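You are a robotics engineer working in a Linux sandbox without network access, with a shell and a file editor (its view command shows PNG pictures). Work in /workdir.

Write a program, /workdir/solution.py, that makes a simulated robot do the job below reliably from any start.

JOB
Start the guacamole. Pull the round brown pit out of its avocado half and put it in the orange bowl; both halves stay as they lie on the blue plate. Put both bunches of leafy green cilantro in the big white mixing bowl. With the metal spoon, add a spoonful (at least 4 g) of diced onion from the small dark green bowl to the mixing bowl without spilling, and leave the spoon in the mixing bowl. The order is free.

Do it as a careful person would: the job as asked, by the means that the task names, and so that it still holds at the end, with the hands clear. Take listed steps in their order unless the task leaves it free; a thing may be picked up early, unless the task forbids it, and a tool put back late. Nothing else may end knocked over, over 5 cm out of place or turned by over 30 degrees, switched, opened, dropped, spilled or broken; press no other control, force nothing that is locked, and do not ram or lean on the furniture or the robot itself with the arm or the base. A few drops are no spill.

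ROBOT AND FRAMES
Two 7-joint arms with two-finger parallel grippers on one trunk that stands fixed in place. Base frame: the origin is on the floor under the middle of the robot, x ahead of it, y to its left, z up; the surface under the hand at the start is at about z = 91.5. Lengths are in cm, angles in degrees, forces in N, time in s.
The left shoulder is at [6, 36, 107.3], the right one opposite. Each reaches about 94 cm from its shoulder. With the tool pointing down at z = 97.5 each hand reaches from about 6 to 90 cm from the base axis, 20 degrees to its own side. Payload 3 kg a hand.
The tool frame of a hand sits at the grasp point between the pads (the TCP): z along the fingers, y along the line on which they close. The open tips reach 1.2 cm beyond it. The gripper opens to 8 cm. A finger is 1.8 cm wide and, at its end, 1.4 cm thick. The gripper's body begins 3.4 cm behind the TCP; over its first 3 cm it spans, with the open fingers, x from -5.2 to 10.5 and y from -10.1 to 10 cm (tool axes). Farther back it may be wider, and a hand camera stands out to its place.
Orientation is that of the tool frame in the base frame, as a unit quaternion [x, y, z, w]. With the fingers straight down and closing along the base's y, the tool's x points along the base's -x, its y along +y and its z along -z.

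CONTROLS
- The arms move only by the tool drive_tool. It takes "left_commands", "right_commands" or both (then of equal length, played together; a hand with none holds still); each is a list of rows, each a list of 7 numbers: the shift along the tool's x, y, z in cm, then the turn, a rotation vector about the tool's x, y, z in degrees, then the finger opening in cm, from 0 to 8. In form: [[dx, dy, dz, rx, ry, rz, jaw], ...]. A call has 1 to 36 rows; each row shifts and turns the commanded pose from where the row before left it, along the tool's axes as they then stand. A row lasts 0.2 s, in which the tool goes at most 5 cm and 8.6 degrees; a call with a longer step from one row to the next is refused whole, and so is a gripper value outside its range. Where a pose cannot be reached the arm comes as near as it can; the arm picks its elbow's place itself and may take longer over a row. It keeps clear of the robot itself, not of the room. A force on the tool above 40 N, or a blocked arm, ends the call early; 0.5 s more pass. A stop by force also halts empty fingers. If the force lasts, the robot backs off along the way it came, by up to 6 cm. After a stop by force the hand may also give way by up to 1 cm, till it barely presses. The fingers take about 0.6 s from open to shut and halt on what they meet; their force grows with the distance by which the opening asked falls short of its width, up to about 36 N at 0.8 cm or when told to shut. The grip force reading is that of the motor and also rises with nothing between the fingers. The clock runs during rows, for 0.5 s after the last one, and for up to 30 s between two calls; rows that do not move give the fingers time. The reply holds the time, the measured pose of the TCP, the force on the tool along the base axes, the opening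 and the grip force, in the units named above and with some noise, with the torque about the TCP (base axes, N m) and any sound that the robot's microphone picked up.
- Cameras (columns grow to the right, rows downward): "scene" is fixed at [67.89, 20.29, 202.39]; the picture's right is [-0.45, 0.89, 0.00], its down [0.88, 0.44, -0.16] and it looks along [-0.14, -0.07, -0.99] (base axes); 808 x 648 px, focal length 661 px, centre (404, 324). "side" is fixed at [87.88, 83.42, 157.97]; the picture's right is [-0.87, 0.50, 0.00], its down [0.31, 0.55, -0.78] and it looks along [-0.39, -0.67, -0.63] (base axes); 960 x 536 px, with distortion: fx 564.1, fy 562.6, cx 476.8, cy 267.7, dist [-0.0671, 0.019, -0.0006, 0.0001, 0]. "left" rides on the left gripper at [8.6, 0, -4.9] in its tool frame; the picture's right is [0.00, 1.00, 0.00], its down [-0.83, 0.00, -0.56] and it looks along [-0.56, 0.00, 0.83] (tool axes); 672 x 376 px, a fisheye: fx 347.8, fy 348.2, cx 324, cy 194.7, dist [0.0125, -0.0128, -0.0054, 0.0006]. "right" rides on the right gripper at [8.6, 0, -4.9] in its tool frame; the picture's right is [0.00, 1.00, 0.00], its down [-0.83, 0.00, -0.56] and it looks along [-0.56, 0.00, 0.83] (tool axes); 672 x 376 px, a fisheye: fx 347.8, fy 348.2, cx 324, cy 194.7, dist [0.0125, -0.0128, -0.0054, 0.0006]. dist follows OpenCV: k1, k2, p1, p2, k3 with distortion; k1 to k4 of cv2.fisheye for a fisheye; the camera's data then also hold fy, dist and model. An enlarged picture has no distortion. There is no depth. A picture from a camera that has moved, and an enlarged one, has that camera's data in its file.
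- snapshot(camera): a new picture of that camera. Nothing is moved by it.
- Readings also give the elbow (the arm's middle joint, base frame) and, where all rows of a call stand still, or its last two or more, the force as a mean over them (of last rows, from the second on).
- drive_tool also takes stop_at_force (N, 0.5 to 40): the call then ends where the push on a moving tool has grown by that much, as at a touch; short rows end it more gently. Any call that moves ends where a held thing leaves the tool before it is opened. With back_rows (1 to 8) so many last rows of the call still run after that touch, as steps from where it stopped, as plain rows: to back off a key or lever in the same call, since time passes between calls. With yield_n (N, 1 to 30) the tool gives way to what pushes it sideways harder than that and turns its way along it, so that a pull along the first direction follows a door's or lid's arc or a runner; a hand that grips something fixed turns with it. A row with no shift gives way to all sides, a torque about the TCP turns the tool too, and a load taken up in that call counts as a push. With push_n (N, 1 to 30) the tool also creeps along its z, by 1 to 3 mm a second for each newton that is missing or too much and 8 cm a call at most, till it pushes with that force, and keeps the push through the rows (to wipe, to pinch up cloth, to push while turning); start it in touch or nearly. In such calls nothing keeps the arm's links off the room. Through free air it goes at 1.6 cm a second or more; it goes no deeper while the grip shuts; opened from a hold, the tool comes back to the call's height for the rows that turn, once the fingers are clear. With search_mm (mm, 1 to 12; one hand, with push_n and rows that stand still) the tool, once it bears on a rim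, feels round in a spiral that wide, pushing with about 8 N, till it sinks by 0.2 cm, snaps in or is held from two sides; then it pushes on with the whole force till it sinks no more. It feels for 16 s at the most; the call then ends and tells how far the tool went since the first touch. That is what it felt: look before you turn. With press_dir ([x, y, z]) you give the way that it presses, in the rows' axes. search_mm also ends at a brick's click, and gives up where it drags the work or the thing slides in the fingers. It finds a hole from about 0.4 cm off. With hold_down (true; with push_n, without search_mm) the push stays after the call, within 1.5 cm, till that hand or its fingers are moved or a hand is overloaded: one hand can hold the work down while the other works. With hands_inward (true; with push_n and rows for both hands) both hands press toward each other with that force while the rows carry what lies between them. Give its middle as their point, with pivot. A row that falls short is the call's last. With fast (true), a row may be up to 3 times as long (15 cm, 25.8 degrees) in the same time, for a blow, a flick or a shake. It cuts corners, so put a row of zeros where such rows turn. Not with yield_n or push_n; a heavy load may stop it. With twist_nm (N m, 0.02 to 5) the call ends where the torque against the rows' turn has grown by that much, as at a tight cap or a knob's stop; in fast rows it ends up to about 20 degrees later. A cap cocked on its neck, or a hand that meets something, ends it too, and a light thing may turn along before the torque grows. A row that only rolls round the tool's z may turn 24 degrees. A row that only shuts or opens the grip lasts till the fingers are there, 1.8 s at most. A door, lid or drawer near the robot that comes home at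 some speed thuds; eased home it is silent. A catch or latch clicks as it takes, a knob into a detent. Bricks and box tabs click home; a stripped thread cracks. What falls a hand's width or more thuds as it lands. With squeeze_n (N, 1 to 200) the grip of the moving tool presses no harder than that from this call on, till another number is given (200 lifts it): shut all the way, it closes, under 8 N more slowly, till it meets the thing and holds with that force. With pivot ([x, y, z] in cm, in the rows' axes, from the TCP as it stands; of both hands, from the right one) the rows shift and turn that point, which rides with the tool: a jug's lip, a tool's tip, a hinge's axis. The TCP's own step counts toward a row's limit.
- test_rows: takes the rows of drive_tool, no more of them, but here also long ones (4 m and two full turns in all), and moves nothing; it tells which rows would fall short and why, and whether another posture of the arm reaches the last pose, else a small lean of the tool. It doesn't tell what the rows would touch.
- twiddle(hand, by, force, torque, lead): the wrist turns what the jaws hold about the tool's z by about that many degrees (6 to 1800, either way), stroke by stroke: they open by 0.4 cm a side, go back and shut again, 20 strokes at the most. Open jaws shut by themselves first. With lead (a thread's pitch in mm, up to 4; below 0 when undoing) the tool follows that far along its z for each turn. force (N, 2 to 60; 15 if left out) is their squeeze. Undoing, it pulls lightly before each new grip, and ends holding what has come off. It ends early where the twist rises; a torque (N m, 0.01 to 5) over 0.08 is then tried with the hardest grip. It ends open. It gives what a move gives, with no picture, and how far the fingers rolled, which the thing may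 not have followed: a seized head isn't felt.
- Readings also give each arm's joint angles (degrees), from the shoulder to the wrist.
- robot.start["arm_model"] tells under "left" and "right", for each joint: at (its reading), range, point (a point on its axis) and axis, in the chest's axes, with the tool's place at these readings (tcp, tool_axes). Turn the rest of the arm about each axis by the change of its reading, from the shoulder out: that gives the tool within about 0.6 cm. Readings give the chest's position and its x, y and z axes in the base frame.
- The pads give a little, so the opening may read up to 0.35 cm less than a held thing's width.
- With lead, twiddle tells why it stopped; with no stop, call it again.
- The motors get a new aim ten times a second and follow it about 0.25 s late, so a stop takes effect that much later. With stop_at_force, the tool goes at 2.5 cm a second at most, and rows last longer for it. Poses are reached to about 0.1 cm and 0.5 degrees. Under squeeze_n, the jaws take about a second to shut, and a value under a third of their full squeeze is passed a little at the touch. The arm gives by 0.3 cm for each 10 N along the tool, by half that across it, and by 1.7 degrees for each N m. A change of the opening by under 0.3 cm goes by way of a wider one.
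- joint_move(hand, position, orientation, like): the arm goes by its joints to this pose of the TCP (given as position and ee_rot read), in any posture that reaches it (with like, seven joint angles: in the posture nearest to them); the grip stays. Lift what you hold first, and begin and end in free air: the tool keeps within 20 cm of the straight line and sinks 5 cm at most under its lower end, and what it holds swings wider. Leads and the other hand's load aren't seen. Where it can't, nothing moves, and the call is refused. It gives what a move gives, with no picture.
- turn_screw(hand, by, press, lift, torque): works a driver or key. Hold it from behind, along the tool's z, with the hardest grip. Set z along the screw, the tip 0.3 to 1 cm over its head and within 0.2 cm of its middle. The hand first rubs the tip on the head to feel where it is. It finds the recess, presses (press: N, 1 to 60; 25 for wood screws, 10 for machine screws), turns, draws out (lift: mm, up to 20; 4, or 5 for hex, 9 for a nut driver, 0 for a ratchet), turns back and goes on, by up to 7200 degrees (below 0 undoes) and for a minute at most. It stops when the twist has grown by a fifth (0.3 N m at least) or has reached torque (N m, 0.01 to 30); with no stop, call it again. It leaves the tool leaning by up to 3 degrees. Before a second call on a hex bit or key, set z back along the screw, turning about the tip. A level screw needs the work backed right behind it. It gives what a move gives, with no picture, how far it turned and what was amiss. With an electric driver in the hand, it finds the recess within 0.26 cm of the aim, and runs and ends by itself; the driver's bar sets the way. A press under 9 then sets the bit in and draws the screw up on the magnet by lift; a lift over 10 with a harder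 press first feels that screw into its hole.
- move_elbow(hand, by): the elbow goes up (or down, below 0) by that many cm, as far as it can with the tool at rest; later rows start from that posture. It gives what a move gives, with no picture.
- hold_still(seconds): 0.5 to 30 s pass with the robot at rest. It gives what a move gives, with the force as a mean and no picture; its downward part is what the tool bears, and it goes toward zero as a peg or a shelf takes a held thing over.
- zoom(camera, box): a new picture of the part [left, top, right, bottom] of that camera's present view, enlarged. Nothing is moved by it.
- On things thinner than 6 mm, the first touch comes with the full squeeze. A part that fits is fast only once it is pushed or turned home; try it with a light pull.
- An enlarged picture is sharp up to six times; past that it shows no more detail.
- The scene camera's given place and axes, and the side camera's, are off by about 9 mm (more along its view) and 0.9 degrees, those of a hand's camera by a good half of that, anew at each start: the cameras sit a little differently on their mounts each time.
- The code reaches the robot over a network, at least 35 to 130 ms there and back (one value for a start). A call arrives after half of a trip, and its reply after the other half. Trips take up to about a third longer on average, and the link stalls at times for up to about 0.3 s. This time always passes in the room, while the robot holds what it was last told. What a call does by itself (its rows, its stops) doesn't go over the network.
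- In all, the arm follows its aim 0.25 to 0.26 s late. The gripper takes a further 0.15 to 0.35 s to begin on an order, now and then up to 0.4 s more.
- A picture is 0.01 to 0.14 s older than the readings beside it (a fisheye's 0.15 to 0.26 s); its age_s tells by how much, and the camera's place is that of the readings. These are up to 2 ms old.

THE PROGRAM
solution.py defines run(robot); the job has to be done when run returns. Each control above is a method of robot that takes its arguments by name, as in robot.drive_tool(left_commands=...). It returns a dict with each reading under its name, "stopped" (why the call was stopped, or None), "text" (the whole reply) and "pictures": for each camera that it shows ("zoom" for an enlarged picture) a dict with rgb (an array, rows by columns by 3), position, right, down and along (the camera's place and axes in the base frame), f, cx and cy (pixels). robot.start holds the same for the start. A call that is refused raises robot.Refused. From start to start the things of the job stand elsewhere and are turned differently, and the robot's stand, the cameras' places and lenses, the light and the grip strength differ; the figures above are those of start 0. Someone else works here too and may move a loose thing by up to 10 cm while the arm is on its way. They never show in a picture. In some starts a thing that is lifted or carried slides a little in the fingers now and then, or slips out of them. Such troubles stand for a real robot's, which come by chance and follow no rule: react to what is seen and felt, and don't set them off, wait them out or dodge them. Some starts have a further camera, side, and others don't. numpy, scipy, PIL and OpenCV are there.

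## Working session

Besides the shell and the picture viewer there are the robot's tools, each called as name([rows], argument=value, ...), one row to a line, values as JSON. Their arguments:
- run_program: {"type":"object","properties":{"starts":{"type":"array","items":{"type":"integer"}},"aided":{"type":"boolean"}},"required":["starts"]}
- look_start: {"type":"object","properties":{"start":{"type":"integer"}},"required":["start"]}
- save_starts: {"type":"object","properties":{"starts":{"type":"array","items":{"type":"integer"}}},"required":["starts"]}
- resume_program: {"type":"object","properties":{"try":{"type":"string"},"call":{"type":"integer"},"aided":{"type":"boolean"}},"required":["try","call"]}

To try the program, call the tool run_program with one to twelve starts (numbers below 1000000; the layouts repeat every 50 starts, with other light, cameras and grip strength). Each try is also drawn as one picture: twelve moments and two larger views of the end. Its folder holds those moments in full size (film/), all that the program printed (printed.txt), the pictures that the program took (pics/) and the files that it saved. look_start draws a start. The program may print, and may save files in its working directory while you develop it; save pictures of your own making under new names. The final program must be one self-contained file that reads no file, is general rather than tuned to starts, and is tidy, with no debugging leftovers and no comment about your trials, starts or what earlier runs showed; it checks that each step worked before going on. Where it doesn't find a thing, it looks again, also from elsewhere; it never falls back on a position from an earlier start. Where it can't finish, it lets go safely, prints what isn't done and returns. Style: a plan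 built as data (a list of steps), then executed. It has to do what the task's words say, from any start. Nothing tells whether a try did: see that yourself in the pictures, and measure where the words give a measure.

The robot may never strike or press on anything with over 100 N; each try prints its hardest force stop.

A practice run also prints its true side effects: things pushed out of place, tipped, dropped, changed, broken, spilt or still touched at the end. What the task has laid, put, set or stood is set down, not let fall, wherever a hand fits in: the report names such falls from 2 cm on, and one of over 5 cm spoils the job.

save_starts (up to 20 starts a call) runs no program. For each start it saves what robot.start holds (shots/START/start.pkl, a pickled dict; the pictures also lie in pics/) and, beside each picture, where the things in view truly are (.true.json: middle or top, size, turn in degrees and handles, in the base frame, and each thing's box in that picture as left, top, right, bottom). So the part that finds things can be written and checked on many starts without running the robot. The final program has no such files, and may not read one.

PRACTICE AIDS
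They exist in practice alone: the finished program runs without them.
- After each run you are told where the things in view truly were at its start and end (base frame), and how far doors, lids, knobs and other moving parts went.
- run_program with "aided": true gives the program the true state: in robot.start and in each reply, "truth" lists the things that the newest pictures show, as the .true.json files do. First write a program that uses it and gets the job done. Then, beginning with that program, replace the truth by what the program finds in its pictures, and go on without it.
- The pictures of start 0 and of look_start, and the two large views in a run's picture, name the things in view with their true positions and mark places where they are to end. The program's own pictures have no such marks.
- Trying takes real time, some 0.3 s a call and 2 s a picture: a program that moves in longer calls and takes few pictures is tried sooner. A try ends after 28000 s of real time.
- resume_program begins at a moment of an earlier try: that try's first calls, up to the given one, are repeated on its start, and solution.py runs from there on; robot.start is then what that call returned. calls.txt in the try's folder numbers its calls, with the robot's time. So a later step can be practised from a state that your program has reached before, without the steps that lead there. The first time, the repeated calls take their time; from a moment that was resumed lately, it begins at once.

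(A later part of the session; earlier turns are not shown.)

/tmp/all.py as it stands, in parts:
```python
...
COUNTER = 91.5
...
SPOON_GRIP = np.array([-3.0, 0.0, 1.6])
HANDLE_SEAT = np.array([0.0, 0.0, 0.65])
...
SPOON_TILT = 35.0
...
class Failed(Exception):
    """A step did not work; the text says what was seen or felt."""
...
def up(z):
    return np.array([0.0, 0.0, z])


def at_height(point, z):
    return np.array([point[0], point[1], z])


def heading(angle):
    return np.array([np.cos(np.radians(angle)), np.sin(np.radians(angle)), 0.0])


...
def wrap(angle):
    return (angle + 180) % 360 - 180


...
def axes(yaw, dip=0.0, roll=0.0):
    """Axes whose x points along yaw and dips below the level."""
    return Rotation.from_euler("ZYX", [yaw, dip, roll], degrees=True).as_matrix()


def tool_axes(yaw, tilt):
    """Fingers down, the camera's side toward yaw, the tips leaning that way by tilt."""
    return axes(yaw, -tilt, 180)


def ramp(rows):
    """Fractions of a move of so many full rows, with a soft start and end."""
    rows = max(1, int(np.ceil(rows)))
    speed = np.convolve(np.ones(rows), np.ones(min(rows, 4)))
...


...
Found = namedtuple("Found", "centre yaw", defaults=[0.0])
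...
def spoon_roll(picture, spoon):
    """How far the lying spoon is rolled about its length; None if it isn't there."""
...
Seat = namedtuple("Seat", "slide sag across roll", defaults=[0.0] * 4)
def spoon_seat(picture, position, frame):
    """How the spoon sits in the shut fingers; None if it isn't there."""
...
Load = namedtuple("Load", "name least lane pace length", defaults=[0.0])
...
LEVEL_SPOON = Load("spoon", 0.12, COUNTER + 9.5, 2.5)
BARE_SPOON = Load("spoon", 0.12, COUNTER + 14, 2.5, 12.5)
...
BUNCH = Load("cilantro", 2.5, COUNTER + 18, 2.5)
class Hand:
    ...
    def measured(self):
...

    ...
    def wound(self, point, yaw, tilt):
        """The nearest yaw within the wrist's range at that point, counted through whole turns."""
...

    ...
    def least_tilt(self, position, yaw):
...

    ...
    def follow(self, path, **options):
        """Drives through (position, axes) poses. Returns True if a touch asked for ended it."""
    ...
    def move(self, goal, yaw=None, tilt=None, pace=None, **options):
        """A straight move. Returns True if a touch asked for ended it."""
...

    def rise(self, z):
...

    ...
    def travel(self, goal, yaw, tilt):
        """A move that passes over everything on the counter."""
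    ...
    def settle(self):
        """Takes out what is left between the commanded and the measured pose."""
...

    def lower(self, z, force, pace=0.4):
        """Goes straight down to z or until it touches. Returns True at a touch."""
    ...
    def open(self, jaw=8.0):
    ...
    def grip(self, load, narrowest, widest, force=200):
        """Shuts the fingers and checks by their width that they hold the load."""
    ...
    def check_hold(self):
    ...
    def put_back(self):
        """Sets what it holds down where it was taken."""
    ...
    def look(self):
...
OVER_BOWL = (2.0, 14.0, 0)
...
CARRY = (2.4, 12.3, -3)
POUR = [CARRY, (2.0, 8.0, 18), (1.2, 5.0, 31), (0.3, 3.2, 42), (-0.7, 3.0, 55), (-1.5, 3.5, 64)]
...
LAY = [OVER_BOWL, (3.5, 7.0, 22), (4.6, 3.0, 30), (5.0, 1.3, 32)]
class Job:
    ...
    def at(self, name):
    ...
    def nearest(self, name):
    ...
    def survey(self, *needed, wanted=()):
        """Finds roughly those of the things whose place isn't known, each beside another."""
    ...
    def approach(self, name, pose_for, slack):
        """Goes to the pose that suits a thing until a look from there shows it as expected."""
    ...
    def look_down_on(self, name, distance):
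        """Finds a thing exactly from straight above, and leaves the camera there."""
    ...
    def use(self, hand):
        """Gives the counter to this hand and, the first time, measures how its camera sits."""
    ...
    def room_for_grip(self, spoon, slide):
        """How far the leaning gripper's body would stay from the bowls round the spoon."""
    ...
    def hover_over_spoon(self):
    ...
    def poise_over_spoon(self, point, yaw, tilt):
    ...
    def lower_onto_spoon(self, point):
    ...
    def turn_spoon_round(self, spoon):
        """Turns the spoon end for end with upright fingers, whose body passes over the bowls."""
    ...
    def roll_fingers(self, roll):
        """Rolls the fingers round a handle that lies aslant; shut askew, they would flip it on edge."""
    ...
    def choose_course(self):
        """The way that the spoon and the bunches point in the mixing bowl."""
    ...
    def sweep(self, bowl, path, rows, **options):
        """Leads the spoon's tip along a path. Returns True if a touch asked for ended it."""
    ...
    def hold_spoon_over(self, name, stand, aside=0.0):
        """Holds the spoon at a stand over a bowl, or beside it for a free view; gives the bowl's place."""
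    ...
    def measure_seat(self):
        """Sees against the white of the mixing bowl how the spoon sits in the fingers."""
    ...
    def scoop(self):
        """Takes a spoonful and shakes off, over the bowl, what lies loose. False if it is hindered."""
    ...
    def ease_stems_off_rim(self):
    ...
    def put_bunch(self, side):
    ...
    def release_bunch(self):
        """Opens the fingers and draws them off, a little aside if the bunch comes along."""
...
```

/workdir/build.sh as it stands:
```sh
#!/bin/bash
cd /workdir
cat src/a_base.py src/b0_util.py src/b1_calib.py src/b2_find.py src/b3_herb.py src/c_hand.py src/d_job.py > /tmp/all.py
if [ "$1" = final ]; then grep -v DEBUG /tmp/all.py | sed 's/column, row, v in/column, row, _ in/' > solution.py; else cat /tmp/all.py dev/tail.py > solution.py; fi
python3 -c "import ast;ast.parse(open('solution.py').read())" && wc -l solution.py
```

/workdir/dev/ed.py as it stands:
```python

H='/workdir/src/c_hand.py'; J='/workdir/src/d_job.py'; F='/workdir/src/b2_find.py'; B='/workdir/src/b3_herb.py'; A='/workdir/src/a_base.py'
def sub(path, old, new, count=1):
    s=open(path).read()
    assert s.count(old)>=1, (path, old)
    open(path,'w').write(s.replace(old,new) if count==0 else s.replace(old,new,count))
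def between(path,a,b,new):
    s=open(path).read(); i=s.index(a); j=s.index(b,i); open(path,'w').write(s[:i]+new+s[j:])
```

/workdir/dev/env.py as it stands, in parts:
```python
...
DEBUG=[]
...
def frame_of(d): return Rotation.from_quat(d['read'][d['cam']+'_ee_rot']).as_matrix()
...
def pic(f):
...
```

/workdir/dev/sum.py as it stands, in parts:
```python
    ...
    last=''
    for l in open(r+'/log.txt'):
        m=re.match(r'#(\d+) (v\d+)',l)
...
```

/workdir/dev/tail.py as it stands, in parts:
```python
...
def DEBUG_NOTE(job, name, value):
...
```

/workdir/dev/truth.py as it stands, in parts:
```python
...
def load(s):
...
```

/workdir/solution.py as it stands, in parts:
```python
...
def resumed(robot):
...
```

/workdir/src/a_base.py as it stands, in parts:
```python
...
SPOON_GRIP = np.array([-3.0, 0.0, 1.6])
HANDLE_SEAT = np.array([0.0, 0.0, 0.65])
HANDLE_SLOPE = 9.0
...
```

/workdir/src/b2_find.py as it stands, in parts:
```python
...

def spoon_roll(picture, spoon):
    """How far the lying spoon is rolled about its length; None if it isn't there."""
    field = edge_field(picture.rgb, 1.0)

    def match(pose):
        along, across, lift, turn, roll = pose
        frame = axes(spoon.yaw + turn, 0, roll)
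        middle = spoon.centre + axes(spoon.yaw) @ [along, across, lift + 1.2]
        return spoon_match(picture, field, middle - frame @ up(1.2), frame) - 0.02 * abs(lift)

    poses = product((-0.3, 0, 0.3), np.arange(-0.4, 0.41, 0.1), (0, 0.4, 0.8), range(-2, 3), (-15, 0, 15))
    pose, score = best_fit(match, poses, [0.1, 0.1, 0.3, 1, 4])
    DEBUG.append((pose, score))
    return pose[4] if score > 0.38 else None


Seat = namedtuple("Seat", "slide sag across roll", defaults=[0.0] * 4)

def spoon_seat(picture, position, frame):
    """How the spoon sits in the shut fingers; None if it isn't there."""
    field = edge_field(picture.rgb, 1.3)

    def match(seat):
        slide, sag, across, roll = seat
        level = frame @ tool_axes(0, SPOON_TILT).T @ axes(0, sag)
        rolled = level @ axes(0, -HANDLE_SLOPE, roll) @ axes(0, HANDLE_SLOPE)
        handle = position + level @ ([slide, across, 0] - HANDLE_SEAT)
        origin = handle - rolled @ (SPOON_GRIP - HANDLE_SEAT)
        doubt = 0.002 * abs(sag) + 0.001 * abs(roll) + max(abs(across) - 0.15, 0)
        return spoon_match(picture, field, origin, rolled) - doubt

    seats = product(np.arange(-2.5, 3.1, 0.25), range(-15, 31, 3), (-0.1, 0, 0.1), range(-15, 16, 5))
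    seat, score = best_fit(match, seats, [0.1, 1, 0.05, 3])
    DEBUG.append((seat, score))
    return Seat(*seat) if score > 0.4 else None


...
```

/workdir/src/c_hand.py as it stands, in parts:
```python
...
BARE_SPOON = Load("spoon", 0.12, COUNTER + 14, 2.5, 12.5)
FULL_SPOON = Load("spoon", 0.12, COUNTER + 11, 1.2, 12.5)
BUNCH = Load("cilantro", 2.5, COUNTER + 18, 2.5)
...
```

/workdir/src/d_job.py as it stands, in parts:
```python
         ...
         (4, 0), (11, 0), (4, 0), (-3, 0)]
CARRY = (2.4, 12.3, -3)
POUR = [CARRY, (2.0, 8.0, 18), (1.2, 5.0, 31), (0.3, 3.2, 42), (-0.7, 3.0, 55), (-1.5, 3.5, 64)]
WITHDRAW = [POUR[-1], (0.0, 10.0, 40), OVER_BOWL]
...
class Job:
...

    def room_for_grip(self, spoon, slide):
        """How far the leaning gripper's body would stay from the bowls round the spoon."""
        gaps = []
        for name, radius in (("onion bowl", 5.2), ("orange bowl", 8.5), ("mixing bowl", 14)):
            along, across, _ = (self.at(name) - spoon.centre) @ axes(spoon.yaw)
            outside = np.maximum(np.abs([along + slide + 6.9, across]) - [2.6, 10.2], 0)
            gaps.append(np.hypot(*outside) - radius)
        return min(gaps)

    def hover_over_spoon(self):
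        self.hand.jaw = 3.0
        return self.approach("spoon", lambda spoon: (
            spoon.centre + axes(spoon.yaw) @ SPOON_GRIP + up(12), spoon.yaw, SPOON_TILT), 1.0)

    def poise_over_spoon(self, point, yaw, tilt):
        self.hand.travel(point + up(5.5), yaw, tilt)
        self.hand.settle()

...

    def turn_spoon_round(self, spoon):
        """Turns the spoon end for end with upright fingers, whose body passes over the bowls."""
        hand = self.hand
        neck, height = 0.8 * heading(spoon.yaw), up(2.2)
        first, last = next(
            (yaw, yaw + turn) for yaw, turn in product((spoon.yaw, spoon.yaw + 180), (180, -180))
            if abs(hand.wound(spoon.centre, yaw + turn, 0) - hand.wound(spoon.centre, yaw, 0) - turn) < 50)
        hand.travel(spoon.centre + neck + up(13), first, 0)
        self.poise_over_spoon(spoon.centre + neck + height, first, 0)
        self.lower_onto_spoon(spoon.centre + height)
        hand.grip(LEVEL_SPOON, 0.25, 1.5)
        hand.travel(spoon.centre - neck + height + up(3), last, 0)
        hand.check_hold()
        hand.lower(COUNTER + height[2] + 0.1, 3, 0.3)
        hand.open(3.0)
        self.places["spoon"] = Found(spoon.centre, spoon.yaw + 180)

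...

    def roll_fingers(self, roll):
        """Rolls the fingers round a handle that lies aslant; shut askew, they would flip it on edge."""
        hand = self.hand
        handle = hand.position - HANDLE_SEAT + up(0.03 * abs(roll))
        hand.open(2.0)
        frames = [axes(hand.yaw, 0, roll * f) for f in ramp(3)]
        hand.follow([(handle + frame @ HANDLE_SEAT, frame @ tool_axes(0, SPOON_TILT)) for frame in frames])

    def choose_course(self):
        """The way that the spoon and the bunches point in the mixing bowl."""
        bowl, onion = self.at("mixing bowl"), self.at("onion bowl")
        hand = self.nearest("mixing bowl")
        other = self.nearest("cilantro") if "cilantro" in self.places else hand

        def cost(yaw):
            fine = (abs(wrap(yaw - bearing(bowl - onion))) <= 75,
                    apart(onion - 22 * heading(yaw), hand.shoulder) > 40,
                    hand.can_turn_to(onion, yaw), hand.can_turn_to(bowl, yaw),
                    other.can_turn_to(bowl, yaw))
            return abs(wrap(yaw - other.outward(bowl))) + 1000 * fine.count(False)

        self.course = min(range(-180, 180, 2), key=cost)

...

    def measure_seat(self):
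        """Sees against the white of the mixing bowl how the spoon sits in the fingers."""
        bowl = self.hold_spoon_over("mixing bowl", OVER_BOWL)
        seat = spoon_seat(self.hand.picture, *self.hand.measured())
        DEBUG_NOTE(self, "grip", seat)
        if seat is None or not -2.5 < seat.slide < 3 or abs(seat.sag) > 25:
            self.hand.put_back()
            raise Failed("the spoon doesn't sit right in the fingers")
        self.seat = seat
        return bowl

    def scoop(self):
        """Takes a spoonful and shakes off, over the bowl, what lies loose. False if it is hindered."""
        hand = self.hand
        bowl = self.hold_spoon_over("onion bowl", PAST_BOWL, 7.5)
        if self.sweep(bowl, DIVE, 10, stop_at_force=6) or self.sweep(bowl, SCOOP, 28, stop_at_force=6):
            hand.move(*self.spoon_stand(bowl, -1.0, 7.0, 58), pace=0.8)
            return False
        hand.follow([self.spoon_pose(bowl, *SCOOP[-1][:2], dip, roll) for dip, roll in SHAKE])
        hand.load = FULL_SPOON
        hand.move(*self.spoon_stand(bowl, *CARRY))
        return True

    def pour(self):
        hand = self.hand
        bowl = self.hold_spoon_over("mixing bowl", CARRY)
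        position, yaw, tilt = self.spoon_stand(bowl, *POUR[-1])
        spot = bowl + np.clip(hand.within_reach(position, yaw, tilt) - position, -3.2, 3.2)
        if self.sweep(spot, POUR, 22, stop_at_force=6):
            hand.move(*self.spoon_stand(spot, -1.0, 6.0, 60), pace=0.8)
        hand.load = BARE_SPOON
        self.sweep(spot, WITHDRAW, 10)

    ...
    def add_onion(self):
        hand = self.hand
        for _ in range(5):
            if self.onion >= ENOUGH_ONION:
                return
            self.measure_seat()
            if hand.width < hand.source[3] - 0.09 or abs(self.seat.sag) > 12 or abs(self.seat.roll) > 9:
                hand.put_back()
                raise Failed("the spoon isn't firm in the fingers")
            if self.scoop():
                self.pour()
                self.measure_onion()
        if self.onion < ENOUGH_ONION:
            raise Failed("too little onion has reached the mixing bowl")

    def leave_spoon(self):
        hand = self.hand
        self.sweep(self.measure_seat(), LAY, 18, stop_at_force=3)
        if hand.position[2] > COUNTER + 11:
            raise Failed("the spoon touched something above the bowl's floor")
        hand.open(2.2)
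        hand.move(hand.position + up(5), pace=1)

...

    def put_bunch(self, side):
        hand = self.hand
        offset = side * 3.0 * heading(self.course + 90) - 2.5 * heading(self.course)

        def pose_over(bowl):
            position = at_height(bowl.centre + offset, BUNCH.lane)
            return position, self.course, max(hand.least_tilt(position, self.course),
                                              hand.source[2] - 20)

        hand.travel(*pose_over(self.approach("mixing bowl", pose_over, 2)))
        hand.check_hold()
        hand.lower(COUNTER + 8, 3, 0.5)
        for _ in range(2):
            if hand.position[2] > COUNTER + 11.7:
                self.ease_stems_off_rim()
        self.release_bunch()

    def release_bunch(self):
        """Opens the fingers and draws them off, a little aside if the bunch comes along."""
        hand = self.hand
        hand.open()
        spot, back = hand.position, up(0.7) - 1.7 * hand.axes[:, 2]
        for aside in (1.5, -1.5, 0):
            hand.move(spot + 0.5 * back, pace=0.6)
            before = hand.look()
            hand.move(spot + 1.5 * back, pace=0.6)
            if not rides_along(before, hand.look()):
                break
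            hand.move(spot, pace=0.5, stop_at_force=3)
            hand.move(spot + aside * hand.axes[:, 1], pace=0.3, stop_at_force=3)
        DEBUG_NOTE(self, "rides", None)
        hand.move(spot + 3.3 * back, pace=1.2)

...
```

```bash
cd /workdir; cp -r src /tmp/src_038; python3 - <<'E'
exec(open('dev/ed.py').read())
between(J,'    def room_for_grip(self, spoon, slide):','    def hover_over_spoon(self):','''    def room_for_grip(self, spoon):
        """The least room that the bowls and the wrist's range leave the leaning hand at the spoon."""
        skew = max(abs(wrap(self.hand.wound(spoon.centre, yaw, SPOON_TILT) - yaw))
                   for yaw in (spoon.yaw - 6, spoon.yaw + 6))
        gaps = [2.0 - 0.2 * skew]
        for name, radius in (("onion bowl", 5.2), ("orange bowl", 8.5), ("mixing bowl", 14)):
            offset = ((self.at(name) - spoon.centre) @ axes(spoon.yaw))[:2]
            for middle, half in (([-6.9, 0], [2.6, 10.2]), ([0, 0], [8.4, 0.5])):
                gaps.append(np.hypot(*np.maximum(np.abs(offset - middle) - half, 0)) - radius)
        return min(gaps)

''')
between(J,'    def turn_spoon_round(self, spoon):','    def roll_fingers(self, roll):','''    def lay_spoon_afresh(self, spoon):
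        """Lays the spoon level and handy with upright fingers, whose body passes over the bowls."""
        hand = self.hand

        def worth(choice):
            first, turn = choice
            ends = [hand.wound(spoon.centre, yaw, 0) for yaw in (first, first + turn)]
            clipped = abs(wrap(ends[0] - first)) + abs(ends[1] - ends[0] - turn)
            return (min(self.room_for_grip(Found(spoon.centre, spoon.yaw + turn)), 1.5) - clipped
                    - 0.0005 * wrap(2 * turn) ** 2 - 0.001 * abs(turn))

        first, turn = max(product((spoon.yaw, spoon.yaw + 180), range(-210, 211, 2)), key=worth)
        DEBUG_NOTE(self, "afresh", (first, turn, worth((first, turn))))
        neck, goal = [spoon.centre + axes(yaw) @ SPOON_NECK for yaw in (spoon.yaw, spoon.yaw + turn)]
        hand.travel(neck + up(11), first, 0)
        self.poise_over_spoon(neck, first, 0)
        self.lower_onto_spoon(neck)
        hand.grip(LEVEL_SPOON, 0.25, 1.5)
        hand.travel(goal + up(3), first + turn, 0)
        hand.check_hold()
        hand.lower(goal[2] + 0.1, 3, 0.3)
        hand.open(3.0)
        self.places["spoon"] = Found(spoon.centre, spoon.yaw + turn)

    def take_spoon(self):
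        self.survey("spoon")
        hand = self.use(self.nearest("mixing bowl"))
        self.look_down_on("onion bowl", 28)
        spoon = self.hover_over_spoon()
        DEBUG_NOTE(self, "room", self.room_for_grip(spoon))
        if self.room_for_grip(spoon) < 0.4:
            self.lay_spoon_afresh(spoon)
            spoon = self.hover_over_spoon()
        point = spoon.centre + axes(spoon.yaw) @ SPOON_GRIP
        self.poise_over_spoon(point, spoon.yaw, SPOON_TILT)
        roll = spoon_roll(hand.look(), spoon)
        DEBUG_NOTE(self, "roll", roll)
        if roll is None:
            raise Failed("the spoon is no longer under the hand")
        self.lower_onto_spoon(point)
        hand.grip(BARE_SPOON, 0.55, 1.4)
        self.choose_course()
        self.known.discard("spoon")
        self.seat = Seat()
        hand.follow([(hand.position + up(3 * f), hand.axes) for f in ramp(3)])

''')
sub(A,'HANDLE_SEAT =','SPOON_NECK = np.array([0.8, 0.0, 2.2])\nHANDLE_SEAT =')
E
cat > /tmp/e3.py <<'E'
def tilt_of(job):
    T = job.robot.r.snapshot(camera="side")['truth']; T = T['things'] if isinstance(T, dict) else T
    t = [t for t in T if t['name'] == 'spoon']
    return (t[0]['tilt'], t[0]['yaw'], t[0]['foot_top_z']) if t else None
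def run(robot):
    job = resumed(robot); h = job.hand
    job.places = {"mixing bowl": Found(np.array([72.5, 11.5, 91.5])), "onion bowl": Found(np.array([54.6, 12.4, 91.5])), "orange bowl": Found(np.array([48., 45, 91.5]))}
    T = robot.snapshot(camera="scene")['truth']; T = T['things'] if isinstance(T, dict) else T
    for t in T + list(robot.snapshot(camera="side")['truth']):
        for k, n in (("mixing bowl",)*2, ("onion bowl", "onion prep bowl"), ("orange bowl", "serving bowl")):
            if t['name'] == n: job.places[k] = Found(at_height(t['centre'], COUNTER))
    job.places["spoon"] = Found(at_height(h.position, COUNTER) + 3 * heading(h.yaw), h.yaw); job.known = set(job.places)
    for k in range(7):
      try:
        spoon = job.hover_over_spoon()
        t0 = tilt_of(job)
        job.lay_spoon_afresh(spoon); w0 = h.source[3]
        spoon = job.hover_over_spoon(); t1 = tilt_of(job)
        point = spoon.centre + axes(spoon.yaw) @ SPOON_GRIP
        job.poise_over_spoon(point, spoon.yaw, SPOON_TILT)
        roll = spoon_roll(h.look(), spoon)
        job.lower_onto_spoon(point); h.grip(BARE_SPOON, 0.55, 1.4)
        h.move(h.position + up(1), pace=0.5)
        print(k, 'before', t0, 'neck w', w0, 'after', t1, 'est', roll and round(roll, 1), 'w', h.width, 'held', tilt_of(job), flush=True)
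        r = 15 if k % 2 else -15
        handle = h.position - HANDLE_SEAT - up(0.5)
        h.follow([(handle + f @ HANDLE_SEAT, f @ tool_axes(0, SPOON_TILT)) for f in [axes(h.yaw, 0, r * f) for f in ramp(3)]])
        h.follow([(h.position - up(0.3), h.axes)], stop_at_force=2)
        h.open(3.0); h.move(h.position + up(8))
      except Failed as e:
        print(k, 'failed', e); h.open(3.0); h.rise(COUNTER + 12)
E
dev/exp.sh 038_start42 /tmp/e3.py
```

```text
(no output)
```

resume_program(try="038_start42", call=78, aided=true)

```text
start 42: the program ran to its end; ended at 518 s after 207 calls; force stops 0; side effects: none; picture: runs/043_start42/film.png
truly, at the start (base frame, cm): avocado pit middle [72.0, 35.2, 95.3], turned 180.0 degrees; serving bowl middle [48.7, 46.5, 94.3], turned 69.0 degrees; cilantro bunch middle [64.8, -26.5, 96.7], turned 180.0 degrees; mixing bowl middle [72.0, 14.5, 96.3], turned 180.0 degrees; cilantro bunch middle [64.1, -32.1, 97.3], turned 180.0 degrees; spoon middle [43.2, 23.6, 92.4], turned -75.0 degrees; onion prep bowl middle [54.5, 12.0, 94.0], turned 180.0 degrees; unpitted avocado flesh middle [70.8, 35.0, 93.6], turned -172.0 degrees; avocado skin middle [70.8, 35.0, 93.5], turned -172.0 degrees; pitted avocado flesh middle [70.9, 43.0, 93.6], turned 12.0 degrees; avocado skin middle [70.9, 43.0, 93.5], turned 12.0 degrees; cutting board middle [67.3, -24.0, 92.5], turned -179.0 degrees; blue plate middle [71.0, 39.0, 92.5], turned 180.0 degrees; red onion middle [77.5, -19.7, 96.8], turned -160.0 degrees; lime half middle [60.4, -37.8, 94.8], turned -140.0 degrees; pepper shaker middle [78.6, -30.3, 98.0], turned -95.0 degrees
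truly, at the end (base frame, cm): avocado pit middle [48.8, 46.3, 94.1], turned 180.0 degrees; serving bowl middle [48.7, 46.5, 94.3], turned 69.0 degrees; cilantro bunch middle [64.8, -26.5, 96.7], turned 180.0 degrees; mixing bowl middle [72.0, 14.5, 96.3], turned 180.0 degrees; cilantro bunch middle [64.1, -32.1, 97.3], turned 180.0 degrees; spoon middle [44.8, 24.2, 92.4], turned -91.0 degrees; onion prep bowl middle [54.5, 12.0, 94.0], turned 180.0 degrees; unpitted avocado flesh middle [70.8, 35.0, 93.6], turned -172.0 degrees; avocado skin middle [70.8, 35.0, 93.5], turned -172.0 degrees; blue plate middle [71.0, 39.0, 92.5], turned 180.0 degrees; cutlery drawer middle [56.7, 36.5, 75.2], slid to 0.0 (shut 0.0, open 36.0); avocado skin middle [70.9, 43.0, 93.5], turned 12.0 degrees; pitted avocado flesh middle [70.9, 43.0, 93.6], turned 12.0 degrees; lime half middle [60.4, -37.8, 94.8], turned -140.0 degrees
truly, parts that move: kettle switch turns from 0 (shut) to 14 (open) degrees: 0 at the start, 0 to 0 on the way, 0 at the end; kettle lid turns from 0 (shut) to 82 (open) degrees: -0 at the start, -0 to -0 on the way, -0 at the end; dishwasher start button slides from 0 (shut) to 2 (open) mm: -0 at the start, -0 to -0 on the way, -0 at the end; cutlery drawer slides from 0 (shut) to 360 (open) mm: 0 at the start, 0 to 0 on the way, 0 at the end
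0 before (14, -76.0, [91.0, 93.8]) neck w 0.55 after (14, -77.0, [91.0, 93.8]) est -17.1 w 0.87 held (12, -78.0, [92.1, 94.8])
1 before (14, -76.0, [91.0, 93.8]) neck w 0.51 after (14, -78.0, [91.0, 93.8]) est -15.9 w 0.86 held (12, -78.0, [92.0, 94.8])
2 before (0, -78.0, [91.5, 93.3]) neck w 0.55 after (14, -83.0, [91.0, 93.8]) est -14.7 w 0.87 held (12, -85.0, [92.0, 94.6])
3 before (17, -86.0, [90.9, 93.9]) neck w 0.59 after (17, -85.0, [90.9, 93.9]) est 15.3 w 0.83 held (16, -84.0, [92.0, 94.9])
4 before (17, -84.0, [90.9, 93.9]) neck w 0.55 after (4, -84.0, [91.4, 93.4]) est 3.5 w 0.87 held (3, -83.0, [92.3, 94.3])
5 before (4, -83.0, [91.4, 93.4]) neck w 0.55 after (4, -84.0, [91.4, 93.4]) est -1.4 w 0.9 held (2, -88.0, [92.3, 94.2])
6 before (17, -89.0, [90.9, 93.9]) neck w 0.57 after (0, -89.0, [91.5, 93.3]) est -2.6 w 0.86 held (0, -92.0, [92.3, 94.1])
```

```bash
cd /workdir; python3 - <<'E'
import json
print([ [t['tilt'] for t in json.load(open(f'/workdir/shots/{s}/pics/000_scene.true.json')) if t['name']=='spoon'] for s in range(900,950)] if isinstance(json.load(open('/workdir/shots/900/pics/000_scene.true.json')),list) else [ [t['tilt'] for t in json.load(open(f'/workdir/shots/{s}/pics/000_scene.true.json'))['things'] if t['name']=='spoon'] for s in range(900,950)])
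s=open('/tmp/e3.py').read()
a=s.index("    for k in range(7):")
s=s[:a]+'''    for k in range(10):
      try:
        spoon = job.hover_over_spoon()
        t0 = tilt_of(job)
        point = spoon.centre + axes(spoon.yaw) @ SPOON_GRIP
        job.poise_over_spoon(point, spoon.yaw, SPOON_TILT)
        roll0 = spoon_roll(h.look(), spoon)
        h.open(0.0)
        h.move(point + up(2))
        h.lower(point[2], 3, 0.2); z = h.position[2]; tp = tilt_of(job)
        h.move(point + up(2), pace=0.3)
        h.jaw = 3.0
        job.poise_over_spoon(point, spoon.yaw, SPOON_TILT)
        t1 = tilt_of(job)
        roll = spoon_roll(h.look(), spoon)
        job.lower_onto_spoon(point); h.grip(BARE_SPOON, 0.55, 1.4)
        h.move(h.position + up(1), pace=0.5)
        print(k, 'before', t0[:2], 'est', roll0 and round(roll0, 1), 'z %.2f' % z, 'pressed', tp[:2], 'after', t1[:2], 'est', roll and round(roll, 1), 'w', h.width, 'held', tilt_of(job)[:2], flush=True)
        r = 16 if k % 2 else -16
        handle = h.position - HANDLE_SEAT - up(0.5)
        h.follow([(handle + f @ HANDLE_SEAT, f @ tool_axes(0, SPOON_TILT)) for f in [axes(h.yaw, 0, r * f) for f in ramp(3)]])
        h.follow([(h.position - up(0.3), h.axes)], stop_at_force=2)
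        h.open(3.0); h.move(h.position + up(8))
      except Failed as e:
        print(k, 'failed', e); h.open(3.0); h.rise(COUNTER + 12)
'''
open('/tmp/e4.py','w').write(s)
E
dev/exp.sh 038_start42 /tmp/e4.py
```

```text
[[0], [0], [0], [0], [0], [0], [0], [0], [0], [0], [0], [0], [0], [0], [0], [0], [0], [0], [0], [0], [0], [0], [0], [0], [0], [0], [0], [0], [0], [0], [0], [0], [0], [0], [0], [0], [0], [0], [0], [0], [0], [0], [0], [0], [0], [0], [0], [0], [0], [0]]
```

resume_program(try="038_start42", call=78, aided=true)

```text
start 42: the program ran to its end; ended at 448 s after 242 calls; force stops 0; side effects: none; picture: runs/044_start42/film.png
truly, at the start (base frame, cm): avocado pit middle [72.0, 35.2, 95.3], turned 180.0 degrees; serving bowl middle [48.7, 46.5, 94.3], turned 69.0 degrees; cilantro bunch middle [64.8, -26.5, 96.7], turned 180.0 degrees; mixing bowl middle [72.0, 14.5, 96.3], turned 180.0 degrees; cilantro bunch middle [64.1, -32.1, 97.3], turned 180.0 degrees; spoon middle [43.2, 23.6, 92.4], turned -75.0 degrees; onion prep bowl middle [54.5, 12.0, 94.0], turned 180.0 degrees; unpitted avocado flesh middle [70.8, 35.0, 93.6], turned -172.0 degrees; avocado skin middle [70.8, 35.0, 93.5], turned -172.0 degrees; pitted avocado flesh middle [70.9, 43.0, 93.6], turned 12.0 degrees; avocado skin middle [70.9, 43.0, 93.5], turned 12.0 degrees; cutting board middle [67.3, -24.0, 92.5], turned -179.0 degrees; blue plate middle [71.0, 39.0, 92.5], turned 180.0 degrees; red onion middle [77.5, -19.7, 96.8], turned -160.0 degrees; lime half middle [60.4, -37.8, 94.8], turned -140.0 degrees; pepper shaker middle [78.6, -30.3, 98.0], turned -95.0 degrees
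truly, at the end (base frame, cm): avocado pit middle [48.8, 46.3, 94.1], turned 180.0 degrees; serving bowl middle [48.7, 46.5, 94.3], turned 69.0 degrees; cilantro bunch middle [64.8, -26.5, 96.7], turned 180.0 degrees; mixing bowl middle [72.0, 14.5, 96.3], turned 180.0 degrees; cilantro bunch middle [64.1, -32.1, 97.3], turned 180.0 degrees; spoon middle [44.8, 23.8, 92.4], turned -74.0 degrees; onion prep bowl middle [54.5, 12.0, 94.0], turned 180.0 degrees; unpitted avocado flesh middle [70.8, 35.0, 93.6], turned -172.0 degrees; avocado skin middle [70.8, 35.0, 93.5], turned -172.0 degrees; cutlery drawer middle [56.7, 36.5, 75.2], slid to 0.0 (shut 0.0, open 36.0); blue plate middle [71.0, 39.0, 92.5], turned 180.0 degrees; avocado skin middle [70.9, 43.0, 93.5], turned 12.0 degrees; pitted avocado flesh middle [70.9, 43.0, 93.6], turned 12.0 degrees; lime half middle [60.4, -37.8, 94.8], turned -140.0 degrees
truly, parts that move: cutlery drawer slides from 0 (shut) to 360 (open) mm: 0 at the start, 0 to 0 on the way, 0 at the end
0 before (14, -76.0) est -17.6 z 93.98 pressed (3, -76.0) after (4, -76.0) est 1.5 w 0.86 held (2, -77.0)
1 before (4, -75.0) est 1.5 z 94.00 pressed (3, -75.0) after (4, -75.0) est 1.6 w 0.81 held (4, -75.0)
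2 before (17, -75.0) est 17.0 z 94.01 pressed (4, -74.0) after (4, -74.0) est -4.0 w 0.9 held (4, -75.0)
3 before (4, -74.0) est -1.4 z 94.03 pressed (3, -74.0) after (4, -74.0) est 4.9 w 0.9 held (4, -74.0)
4 before (17, -74.0) est 18.0 z 93.97 pressed (4, -74.0) after (4, -74.0) est -1.3 w 0.88 held (2, -76.0)
5 before (14, -75.0) est -18.6 z 94.00 pressed (0, -74.0) after (4, -74.0) est 2.2 w 0.84 held (2, -74.0)
6 before (17, -74.0) est 16.9 z 93.94 pressed (0, -73.0) after (0, -73.0) est 1.6 w 0.89 held (1, -74.0)
7 before (14, -73.0) est 14.7 z 93.94 pressed (1, -74.0) after (4, -74.0) est 0.6 w 0.88 held (3, -74.0)
8 before (0, -75.0) est -1.3 z 93.98 pressed (0, -75.0) after (0, -75.0) est 1.2 w 0.85 held (1, -75.0)
9 before (14, -75.0) est -13.6 z 93.93 pressed (0, -74.0) after (0, -74.0) est -4.3 w 0.9 held (0, -74.0)
```

```bash
cd /workdir; r=runs/038_start37; python3 dev/sum.py '038_start37' 'add_onion|leave_spoon' 140 | tail -22 | sed -E 's/\[-?[0-9]+ -?[0-9]+ -?[0-9]+ -?[0-9]+ -?[0-9]+ -?[0-9]+ -?[0-9]+\]//; s/<add_onion//; s/travel<approach<//'; python3 dev/pk.py 5 336 $r/v25*.pk $r/v26*.pk $r/v27*.pk $r/v29*.pk $r/v30*.pk
```

```text
== 038_start37
#70 133.9 move<rise<hold_spoon_over<measure_seat [49.14 17.42 95.96] w 0.0 F [0.5, -0.9, 0.1] [-16 -3 30 142 50 50
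#104 211.8 move<rise<hold_spoon_over<measure_seat [47.52 8.53 105.62] w 0.98 F [0.1, -0.4, -0.5] [25 5 20 116 -29 
#105 215.0 hold_spoon_over<measure_seat [66.9 8.06 105.96] w 0.98 F [-0.5, 0.4, -0.4] 
#107 220.1 hold_spoon_over<scoop [49.82 13.99 105.97] w 0.98 F [0.0, 0.3, -0.3] 
#109 222.3 move<sweep<scoop [49.86 4.53 105.84] w 0.98 F [0.5, 0.2, 0.2] 
#110 226.6 sweep<scoop [52.5 6.64 109.37] w 0.98 F [1.1, 0.7, -0.2] 
#111 233.6 sweep<scoop [50.19 4.83 97.1 ] w 0.98 F [0.1, -0.2, -0.7] 
#112 236.7 scoop [50.22 4.82 97.13] w 0.99 F [0.1, -0.1, 0.1] 
#113 239.1 move<scoop [50.34 4.91 103.45] w 0.99 F [-0.6, -0.3, -0.3] 
#114 243.7 hold_spoon_over<pour [67.48 7.15 103.47] w 0.98 F [0.0, -0.1, -1.1] 
#116 250.1 sweep<pour [70.98 9.73 107.8 ] w 0.98 F [0.7, -0.4, 0.3] 
#117 253.7 sweep<pour [67.19 7.03 105.83] w 0.98 F [0.3, -0.1, -0.9] 
#118 256.1 hold_spoon_over<measure_onion [66.89 16.78 105.95] w 0.97 F [-0.6, -0.3, -0.1] 
#121 259.0 hold_spoon_over<measure_seat<leave_spoon [67.83 6.74 105.99] w 0.97 F [0.0, 0.0, -1.1] 
#123 262.0 move<sweep<leave_spoon [70.49 9.36 105.94] w 0.97 F [0.1, -0.3, 0.2] 
#124 266.6 sweep<leave_spoon [73.71 11.79 99.79] w 0.98 F [0.8, -0.5, -0.5]  TOUCH
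#125 267.6 open<leave_spoon [73.69 11.79 99.88] w 2.14 F [-1.1, 0.0, -0.9] 
#126 269.8 move<leave_spoon [73.73 11.84 104.84] w 2.14 F [-0.4, 0.5, -0.5] 
```

View /tmp/m.png

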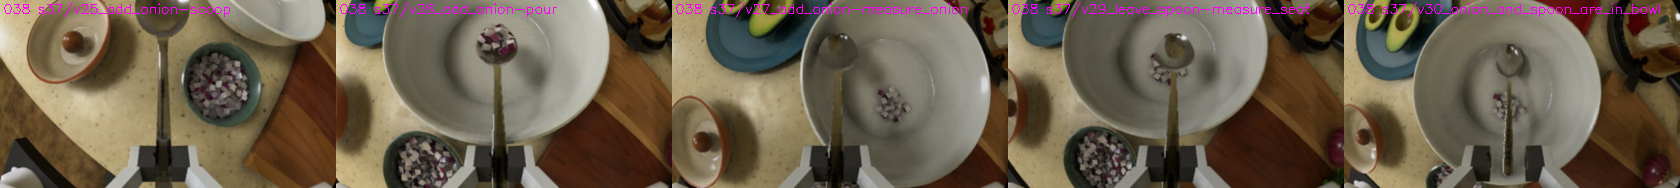

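```bash
cd /workdir; ls runs | cut -d_ -f1 | uniq -c | awk '$1>3{printf "%s:%s ",$2,$1}'; echo; for r in runs/02[2-9]_* runs/03[0-8]_*; do [ -f $r/log.txt ] && grep -H "left the tool" $r/log.txt | sed -E 's/runs\///; s/\/log.txt//; s/F \[.*//; s/move<|travel<|approach<//g; s/ +/ /g' | cut -c1-140; done; grep -h "Trouble" runs/02[2-9]_*/printed.txt runs/03[0-8]_*/printed.txt | sed -E 's/[0-9.]+/N/g' | cut -c1-150 | sort | uniq -c | sort -rn | head -20
```

```text
021:8 022:4 023:4 024:12 031:8 032:12 038:12 
022_start13:#177 311.9 rise<sight<hold_spoon_over<scoop<add_onion [ 42.99 -21.8 114.9 ] w 0.0 
023_start13:#134 293.2 take_bunch [ 22.1 -68.08 103.28] w 5.68 
024_start16:#120 252.1 take_bunch [ 63.69 -24.08 104.06] w 4.57 
024_start19:#122 262.6 put_bunch [ 72.83 -7.16 109.47] w 4.67 
032_start22:#107 222.0 take_bunch [ 67.93 -24.72 99.17] w 3.68 
032_start22:#129 277.8 take_bunch [ 70.54 -23.61 100.29] w 3.51 
032_start25:#122 249.8 take_bunch [ 62.91 -19.52 102.21] w 2.8 
032_start33:#187 421.8 take_bunch [ 67.91 -24.59 102.18] w 3.26 
032_start33:#208 477.7 take_bunch [ 68.48 -24.17 99.11] w 3.92 
038_start34:#133 285.3 grip<take_bunch [ 69.05 -27.69 97.62] w 4.89 
038_start37:#70 133.9 rise<hold_spoon_over<measure_seat<add_onion [49.14 17.42 95.96] w 0.0 
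038_start42:#112 257.9 rise<hold_spoon_over<measure_seat<add_onion [43.71 26.3 97.22] w 0.01 
038_start42:#136 308.9 hold_spoon_over<measure_seat<add_onion [ 43.34 27.3 105.7 ] w 0.02 
     13 Trouble with a spoonful of onion and the spoon in the mixing bowl: row N steps farther than a row can; nothing movedN
     11 Trouble with the first bunch of cilantro in the mixing bowl: the fingers don't get down beside the cilantroN
      8 Trouble with the second bunch of cilantro in the mixing bowl: the fingers don't get down beside the cilantroN
      7 Trouble with a spoonful of onion and the spoon in the mixing bowl: the fingers shut to N cm on the spoonN
      6 Trouble with the second bunch of cilantro in the mixing bowl: the right hand can't reach [ N  N N]N
      6 Trouble with the second bunch of cilantro in the mixing bowl: the mixing bowl can't be pinned downN
      6 Trouble with the first bunch of cilantro in the mixing bowl: the right hand stopped in row N (right hand): the held thing left the tool; the commanded
      6 Trouble with the first bunch of cilantro in the mixing bowl: the mixing bowl can't be pinned downN
      5 Trouble with the second bunch of cilantro in the mixing bowl: the cilantro can't be pinned downN
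      4 Trouble with the second bunch of cilantro in the mixing bowl: the left hand can't reach [ N  N N]N
      4 Trouble with the first bunch of cilantro in the mixing bowl: the right hand can't reach [ N  N N]N
      4 Trouble with a spoonful of onion and the spoon in the mixing bowl: the spoon isn't firm in the fingersN
      4 Trouble with a spoonful of onion and the spoon in the mixing bowl: the left hand can't reach [ N -N N]N
      3 Trouble with the second bunch of cilantro in the mixing bowl: the mixing bowl isn't where it wasN
      3 Trouble with the first bunch of cilantro in the mixing bowl: the cilantro can't be pinned downN
      3 Trouble with a spoonful of onion and the spoon in the mixing bowl: the spoon is no longer in the fingersN
      3 Trouble with a spoonful of onion and the spoon in the mixing bowl: the spoon doesn't sit right in the fingersN
      3 Trouble with a spoonful of onion and the spoon in the mixing bowl: the left hand stopped in row N (left hand): the held thing left the tool; the comma
      2 Trouble with the second bunch of cilantro in the mixing bowl: the right hand stopped in row N (right hand): the held thing left the tool; the commande
      2 Trouble with the second bunch of cilantro in the mixing bowl: the cilantro is no longer in the fingersN
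```

```bash
cd /workdir; python3 - <<'E'
exec(open('dev/ed.py').read())
between(J,'    def poise_over_spoon(self, point, yaw, tilt):','    def lay_spoon_afresh(self, spoon):','''    def descend_on_spoon(self, point, yaw, tilt):
        """Lowers the fingers to the point or until they touch. Returns how far above it they end."""
        hand = self.hand
        hand.travel(point + up(4), yaw, tilt)
        hand.settle()
        hand.lower(point[2], 3, 0.3)
        return hand.position[2] - point[2]

    def grip_spoon(self, load, point, yaw, tilt, narrowest):
        if self.descend_on_spoon(point, yaw, tilt) > 0.5:
            raise Failed("the hand touched something on its way down to the spoon")
        self.hand.grip(load, narrowest, 1.4)

    def level_spoon(self, spoon):
        """Presses lightly on the flat handle; gripped aslant, it would flip on edge."""
        hand = self.hand
        hand.jaw = 0.0
        height = self.descend_on_spoon(spoon.centre + axes(spoon.yaw) @ SPOON_GRIP, spoon.yaw, SPOON_TILT)
        DEBUG_NOTE(self, "pressed", height)
        hand.move(hand.position + up(1.5), pace=0.4)
        if not 0.4 < height < 1.5:
            raise Failed("the fingertips didn't meet the spoon's handle")

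''')
between(J,'    def lay_spoon_afresh(self, spoon):','    def choose_course(self):','''    def turn_spoon(self, spoon):
        """Turns the spoon to a handier lie with upright fingers, whose body passes over the bowls."""
        hand = self.hand

        def worth(choice):
            first, turn = choice
            ends = [hand.wound(spoon.centre, yaw, 0) for yaw in (first, first + turn)]
            beyond_range = abs(wrap(ends[0] - first)) + abs(ends[1] - ends[0] - turn)
            room = min(self.room_for_grip(Found(spoon.centre, spoon.yaw + turn)), 1.5)
            return room - beyond_range - 0.0005 * wrap(2 * turn) ** 2 - 0.001 * abs(turn)

        first, turn = max(product((spoon.yaw, spoon.yaw + 180), range(-210, 211, 2)), key=worth)
        DEBUG_NOTE(self, "turn", (first, turn, worth((first, turn))))
        neck, goal = [spoon.centre + axes(yaw) @ SPOON_NECK for yaw in (spoon.yaw, spoon.yaw + turn)]
        hand.travel(neck + up(11), first, 0)
        self.grip_spoon(LEVEL_SPOON, neck, first, 0, 0.25)
        hand.move(hand.position + up(2), pace=0.7)
        hand.travel(goal + up(3), first + turn, 0)
        hand.check_hold()
        hand.lower(goal[2] + 0.1, 3, 0.3)
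        hand.open(3.0)
        self.places["spoon"] = Found(spoon.centre, spoon.yaw + turn)

    def take_spoon(self):
        self.survey("spoon")
        hand = self.use(self.nearest("mixing bowl"))
        self.look_down_on("onion bowl", 28)
        spoon = self.hover_over_spoon()
        DEBUG_NOTE(self, "room", self.room_for_grip(spoon))
        if self.room_for_grip(spoon) < 0.4:
            self.turn_spoon(spoon)
            spoon = self.hover_over_spoon()
        self.level_spoon(spoon)
        spoon = self.hover_over_spoon()
        DEBUG_NOTE(self, "room", self.room_for_grip(spoon))
        self.grip_spoon(BARE_SPOON, spoon.centre + axes(spoon.yaw) @ SPOON_GRIP, spoon.yaw, SPOON_TILT, 0.55)
        self.choose_course()
        self.known.discard("spoon")
        self.seat = Seat()
        hand.move(hand.position + up(3), pace=1)

''')
between(J,'    def measure_seat(self):','    def scoop(self):','''    def measure_seat(self):
        """Sees against the white of the mixing bowl how the spoon sits. True if it sits firmly."""
        hand = self.hand
        self.hold_spoon_over("mixing bowl", OVER_BOWL)
        seat = spoon_seat(hand.picture, *hand.measured())
        DEBUG_NOTE(self, "grip", seat)
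        if seat is None:
            return False
        self.seat = seat._replace(sag=min(seat.sag, 20))
        return (abs(seat.slide) < 2 and abs(seat.sag) < 12 and abs(seat.roll) < 9
                and hand.width > hand.source[3] - 0.09)

''')
sub(J,'''            self.measure_seat()
            if hand.width < hand.source[3] - 0.09 or abs(self.seat.sag) > 12 or abs(self.seat.roll) > 9:
                hand.put_back()
''','''            if not self.measure_seat():
                hand.load = LOOSE_SPOON
                hand.put_back()
''')
sub(J,'''        self.sweep(self.measure_seat(), LAY, 18, stop_at_force=3)
''','''        self.measure_seat()
        self.sweep(self.at("mixing bowl"), LAY, 18, stop_at_force=3)
''')
sub(J,'CARRY = (2.4, 12.3, -3)','CARRY = (2.4, 15.0, -3)')
sub(J,'POUR = [CARRY, (2.0, 8.0, 18)','POUR = [CARRY, (2.4, 12.0, 0), (2.0, 8.0, 18)')
sub(J,'self.sweep(spot, POUR, 22,','self.sweep(spot, POUR, 26,')
sub(H,'FULL_SPOON = Load("spoon", 0.12, COUNTER + 11, 1.2, 12.5)','FULL_SPOON = Load("spoon", 0.12, COUNTER + 14, 1.2, 12.5)\nLOOSE_SPOON = Load("spoon", 0.12, COUNTER + 23, 2.0)')
between(F,'def spoon_roll(picture, spoon):','Seat = namedtuple','')
sub(F,'range(-15, 31, 3), (-0.1','range(-15, 46, 3), (-0.1')
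between(J,'    def put_bunch(self, side):','    def release_bunch(self):','''    def put_bunch(self, side):
        hand = self.hand

        def pose_over(aside, bowl):
            position = at_height(bowl.centre + axes(self.course) @ [-2.5, aside, 0], BUNCH.lane)
            return position, self.course, max(hand.least_tilt(position, self.course),
                                              hand.source[2] - 20)

        bowl = self.approach("mixing bowl", partial(pose_over, 8 * hand.sign), 3.5)
        hand.travel(*pose_over(3 * side, bowl))
        hand.check_hold()
        hand.lower(COUNTER + 8, 3, 0.5)
        for _ in range(2):
            if hand.position[2] > COUNTER + 11.7:
                self.ease_stems_off_rim()
        hand.lower(COUNTER + 7.5, 3, 0.2)
        hand.move(hand.position - up(0.1))
        self.release_bunch()

''')
E
cat > /tmp/t.py <<'E'
exec(open('/workdir/dev/env.py').read())
for f in ['038_start37/v29_leave_spoon-measure_seat','038_start37/v26_add_onion-pour','038_start37/v24_add_onion-measure_seat','038_start34/v17_add_onion-measure_seat']:
    P,d=pic('/workdir/runs/'+f+'.pk'); t=time.time()
    print(f,spoon_seat(P,np.array(d['read']['left_position']),frame_of(d)),DEBUG[-1],round(time.time()-t,1))
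E
python3 /tmp/t.py | sed 's/np.float64//g' | cut -c1-250
```

```text
038_start37/v29_leave_spoon-measure_seat Seat(slide=(1.1395991882771455), sag=(33.40056176138279), across=(-0.05644094823694089), roll=(-6.1218545825071224)) (array([ 1.14, 33.4 , -0.06, -6.12]), (0.42335443571509634)) 2.0
038_start37/v26_add_onion-pour Seat(slide=(1.4043675979857664), sag=(29.312569129334122), across=(0.1264662674426363), roll=(5.323301990174572)) (array([ 1.4 , 29.31,  0.13,  5.32]), (0.586637739628153)) 2.1
038_start37/v24_add_onion-measure_seat Seat(slide=(1.5456169153750465), sag=(4.736058586471537), across=(-0.0032375708239290877), roll=(3.668176305989438)) (array([ 1.55,  4.74, -0.  ,  3.67]), (0.7035243368870095)) 2.1
038_start34/v17_add_onion-measure_seat Seat(slide=(0.034562801278043565), sag=(-0.22561925371787347), across=(0.03565448473685689), roll=(0.2175340011785047)) (array([ 0.03, -0.23,  0.04,  0.22]), (0.7329688480212027)) 2.0
```

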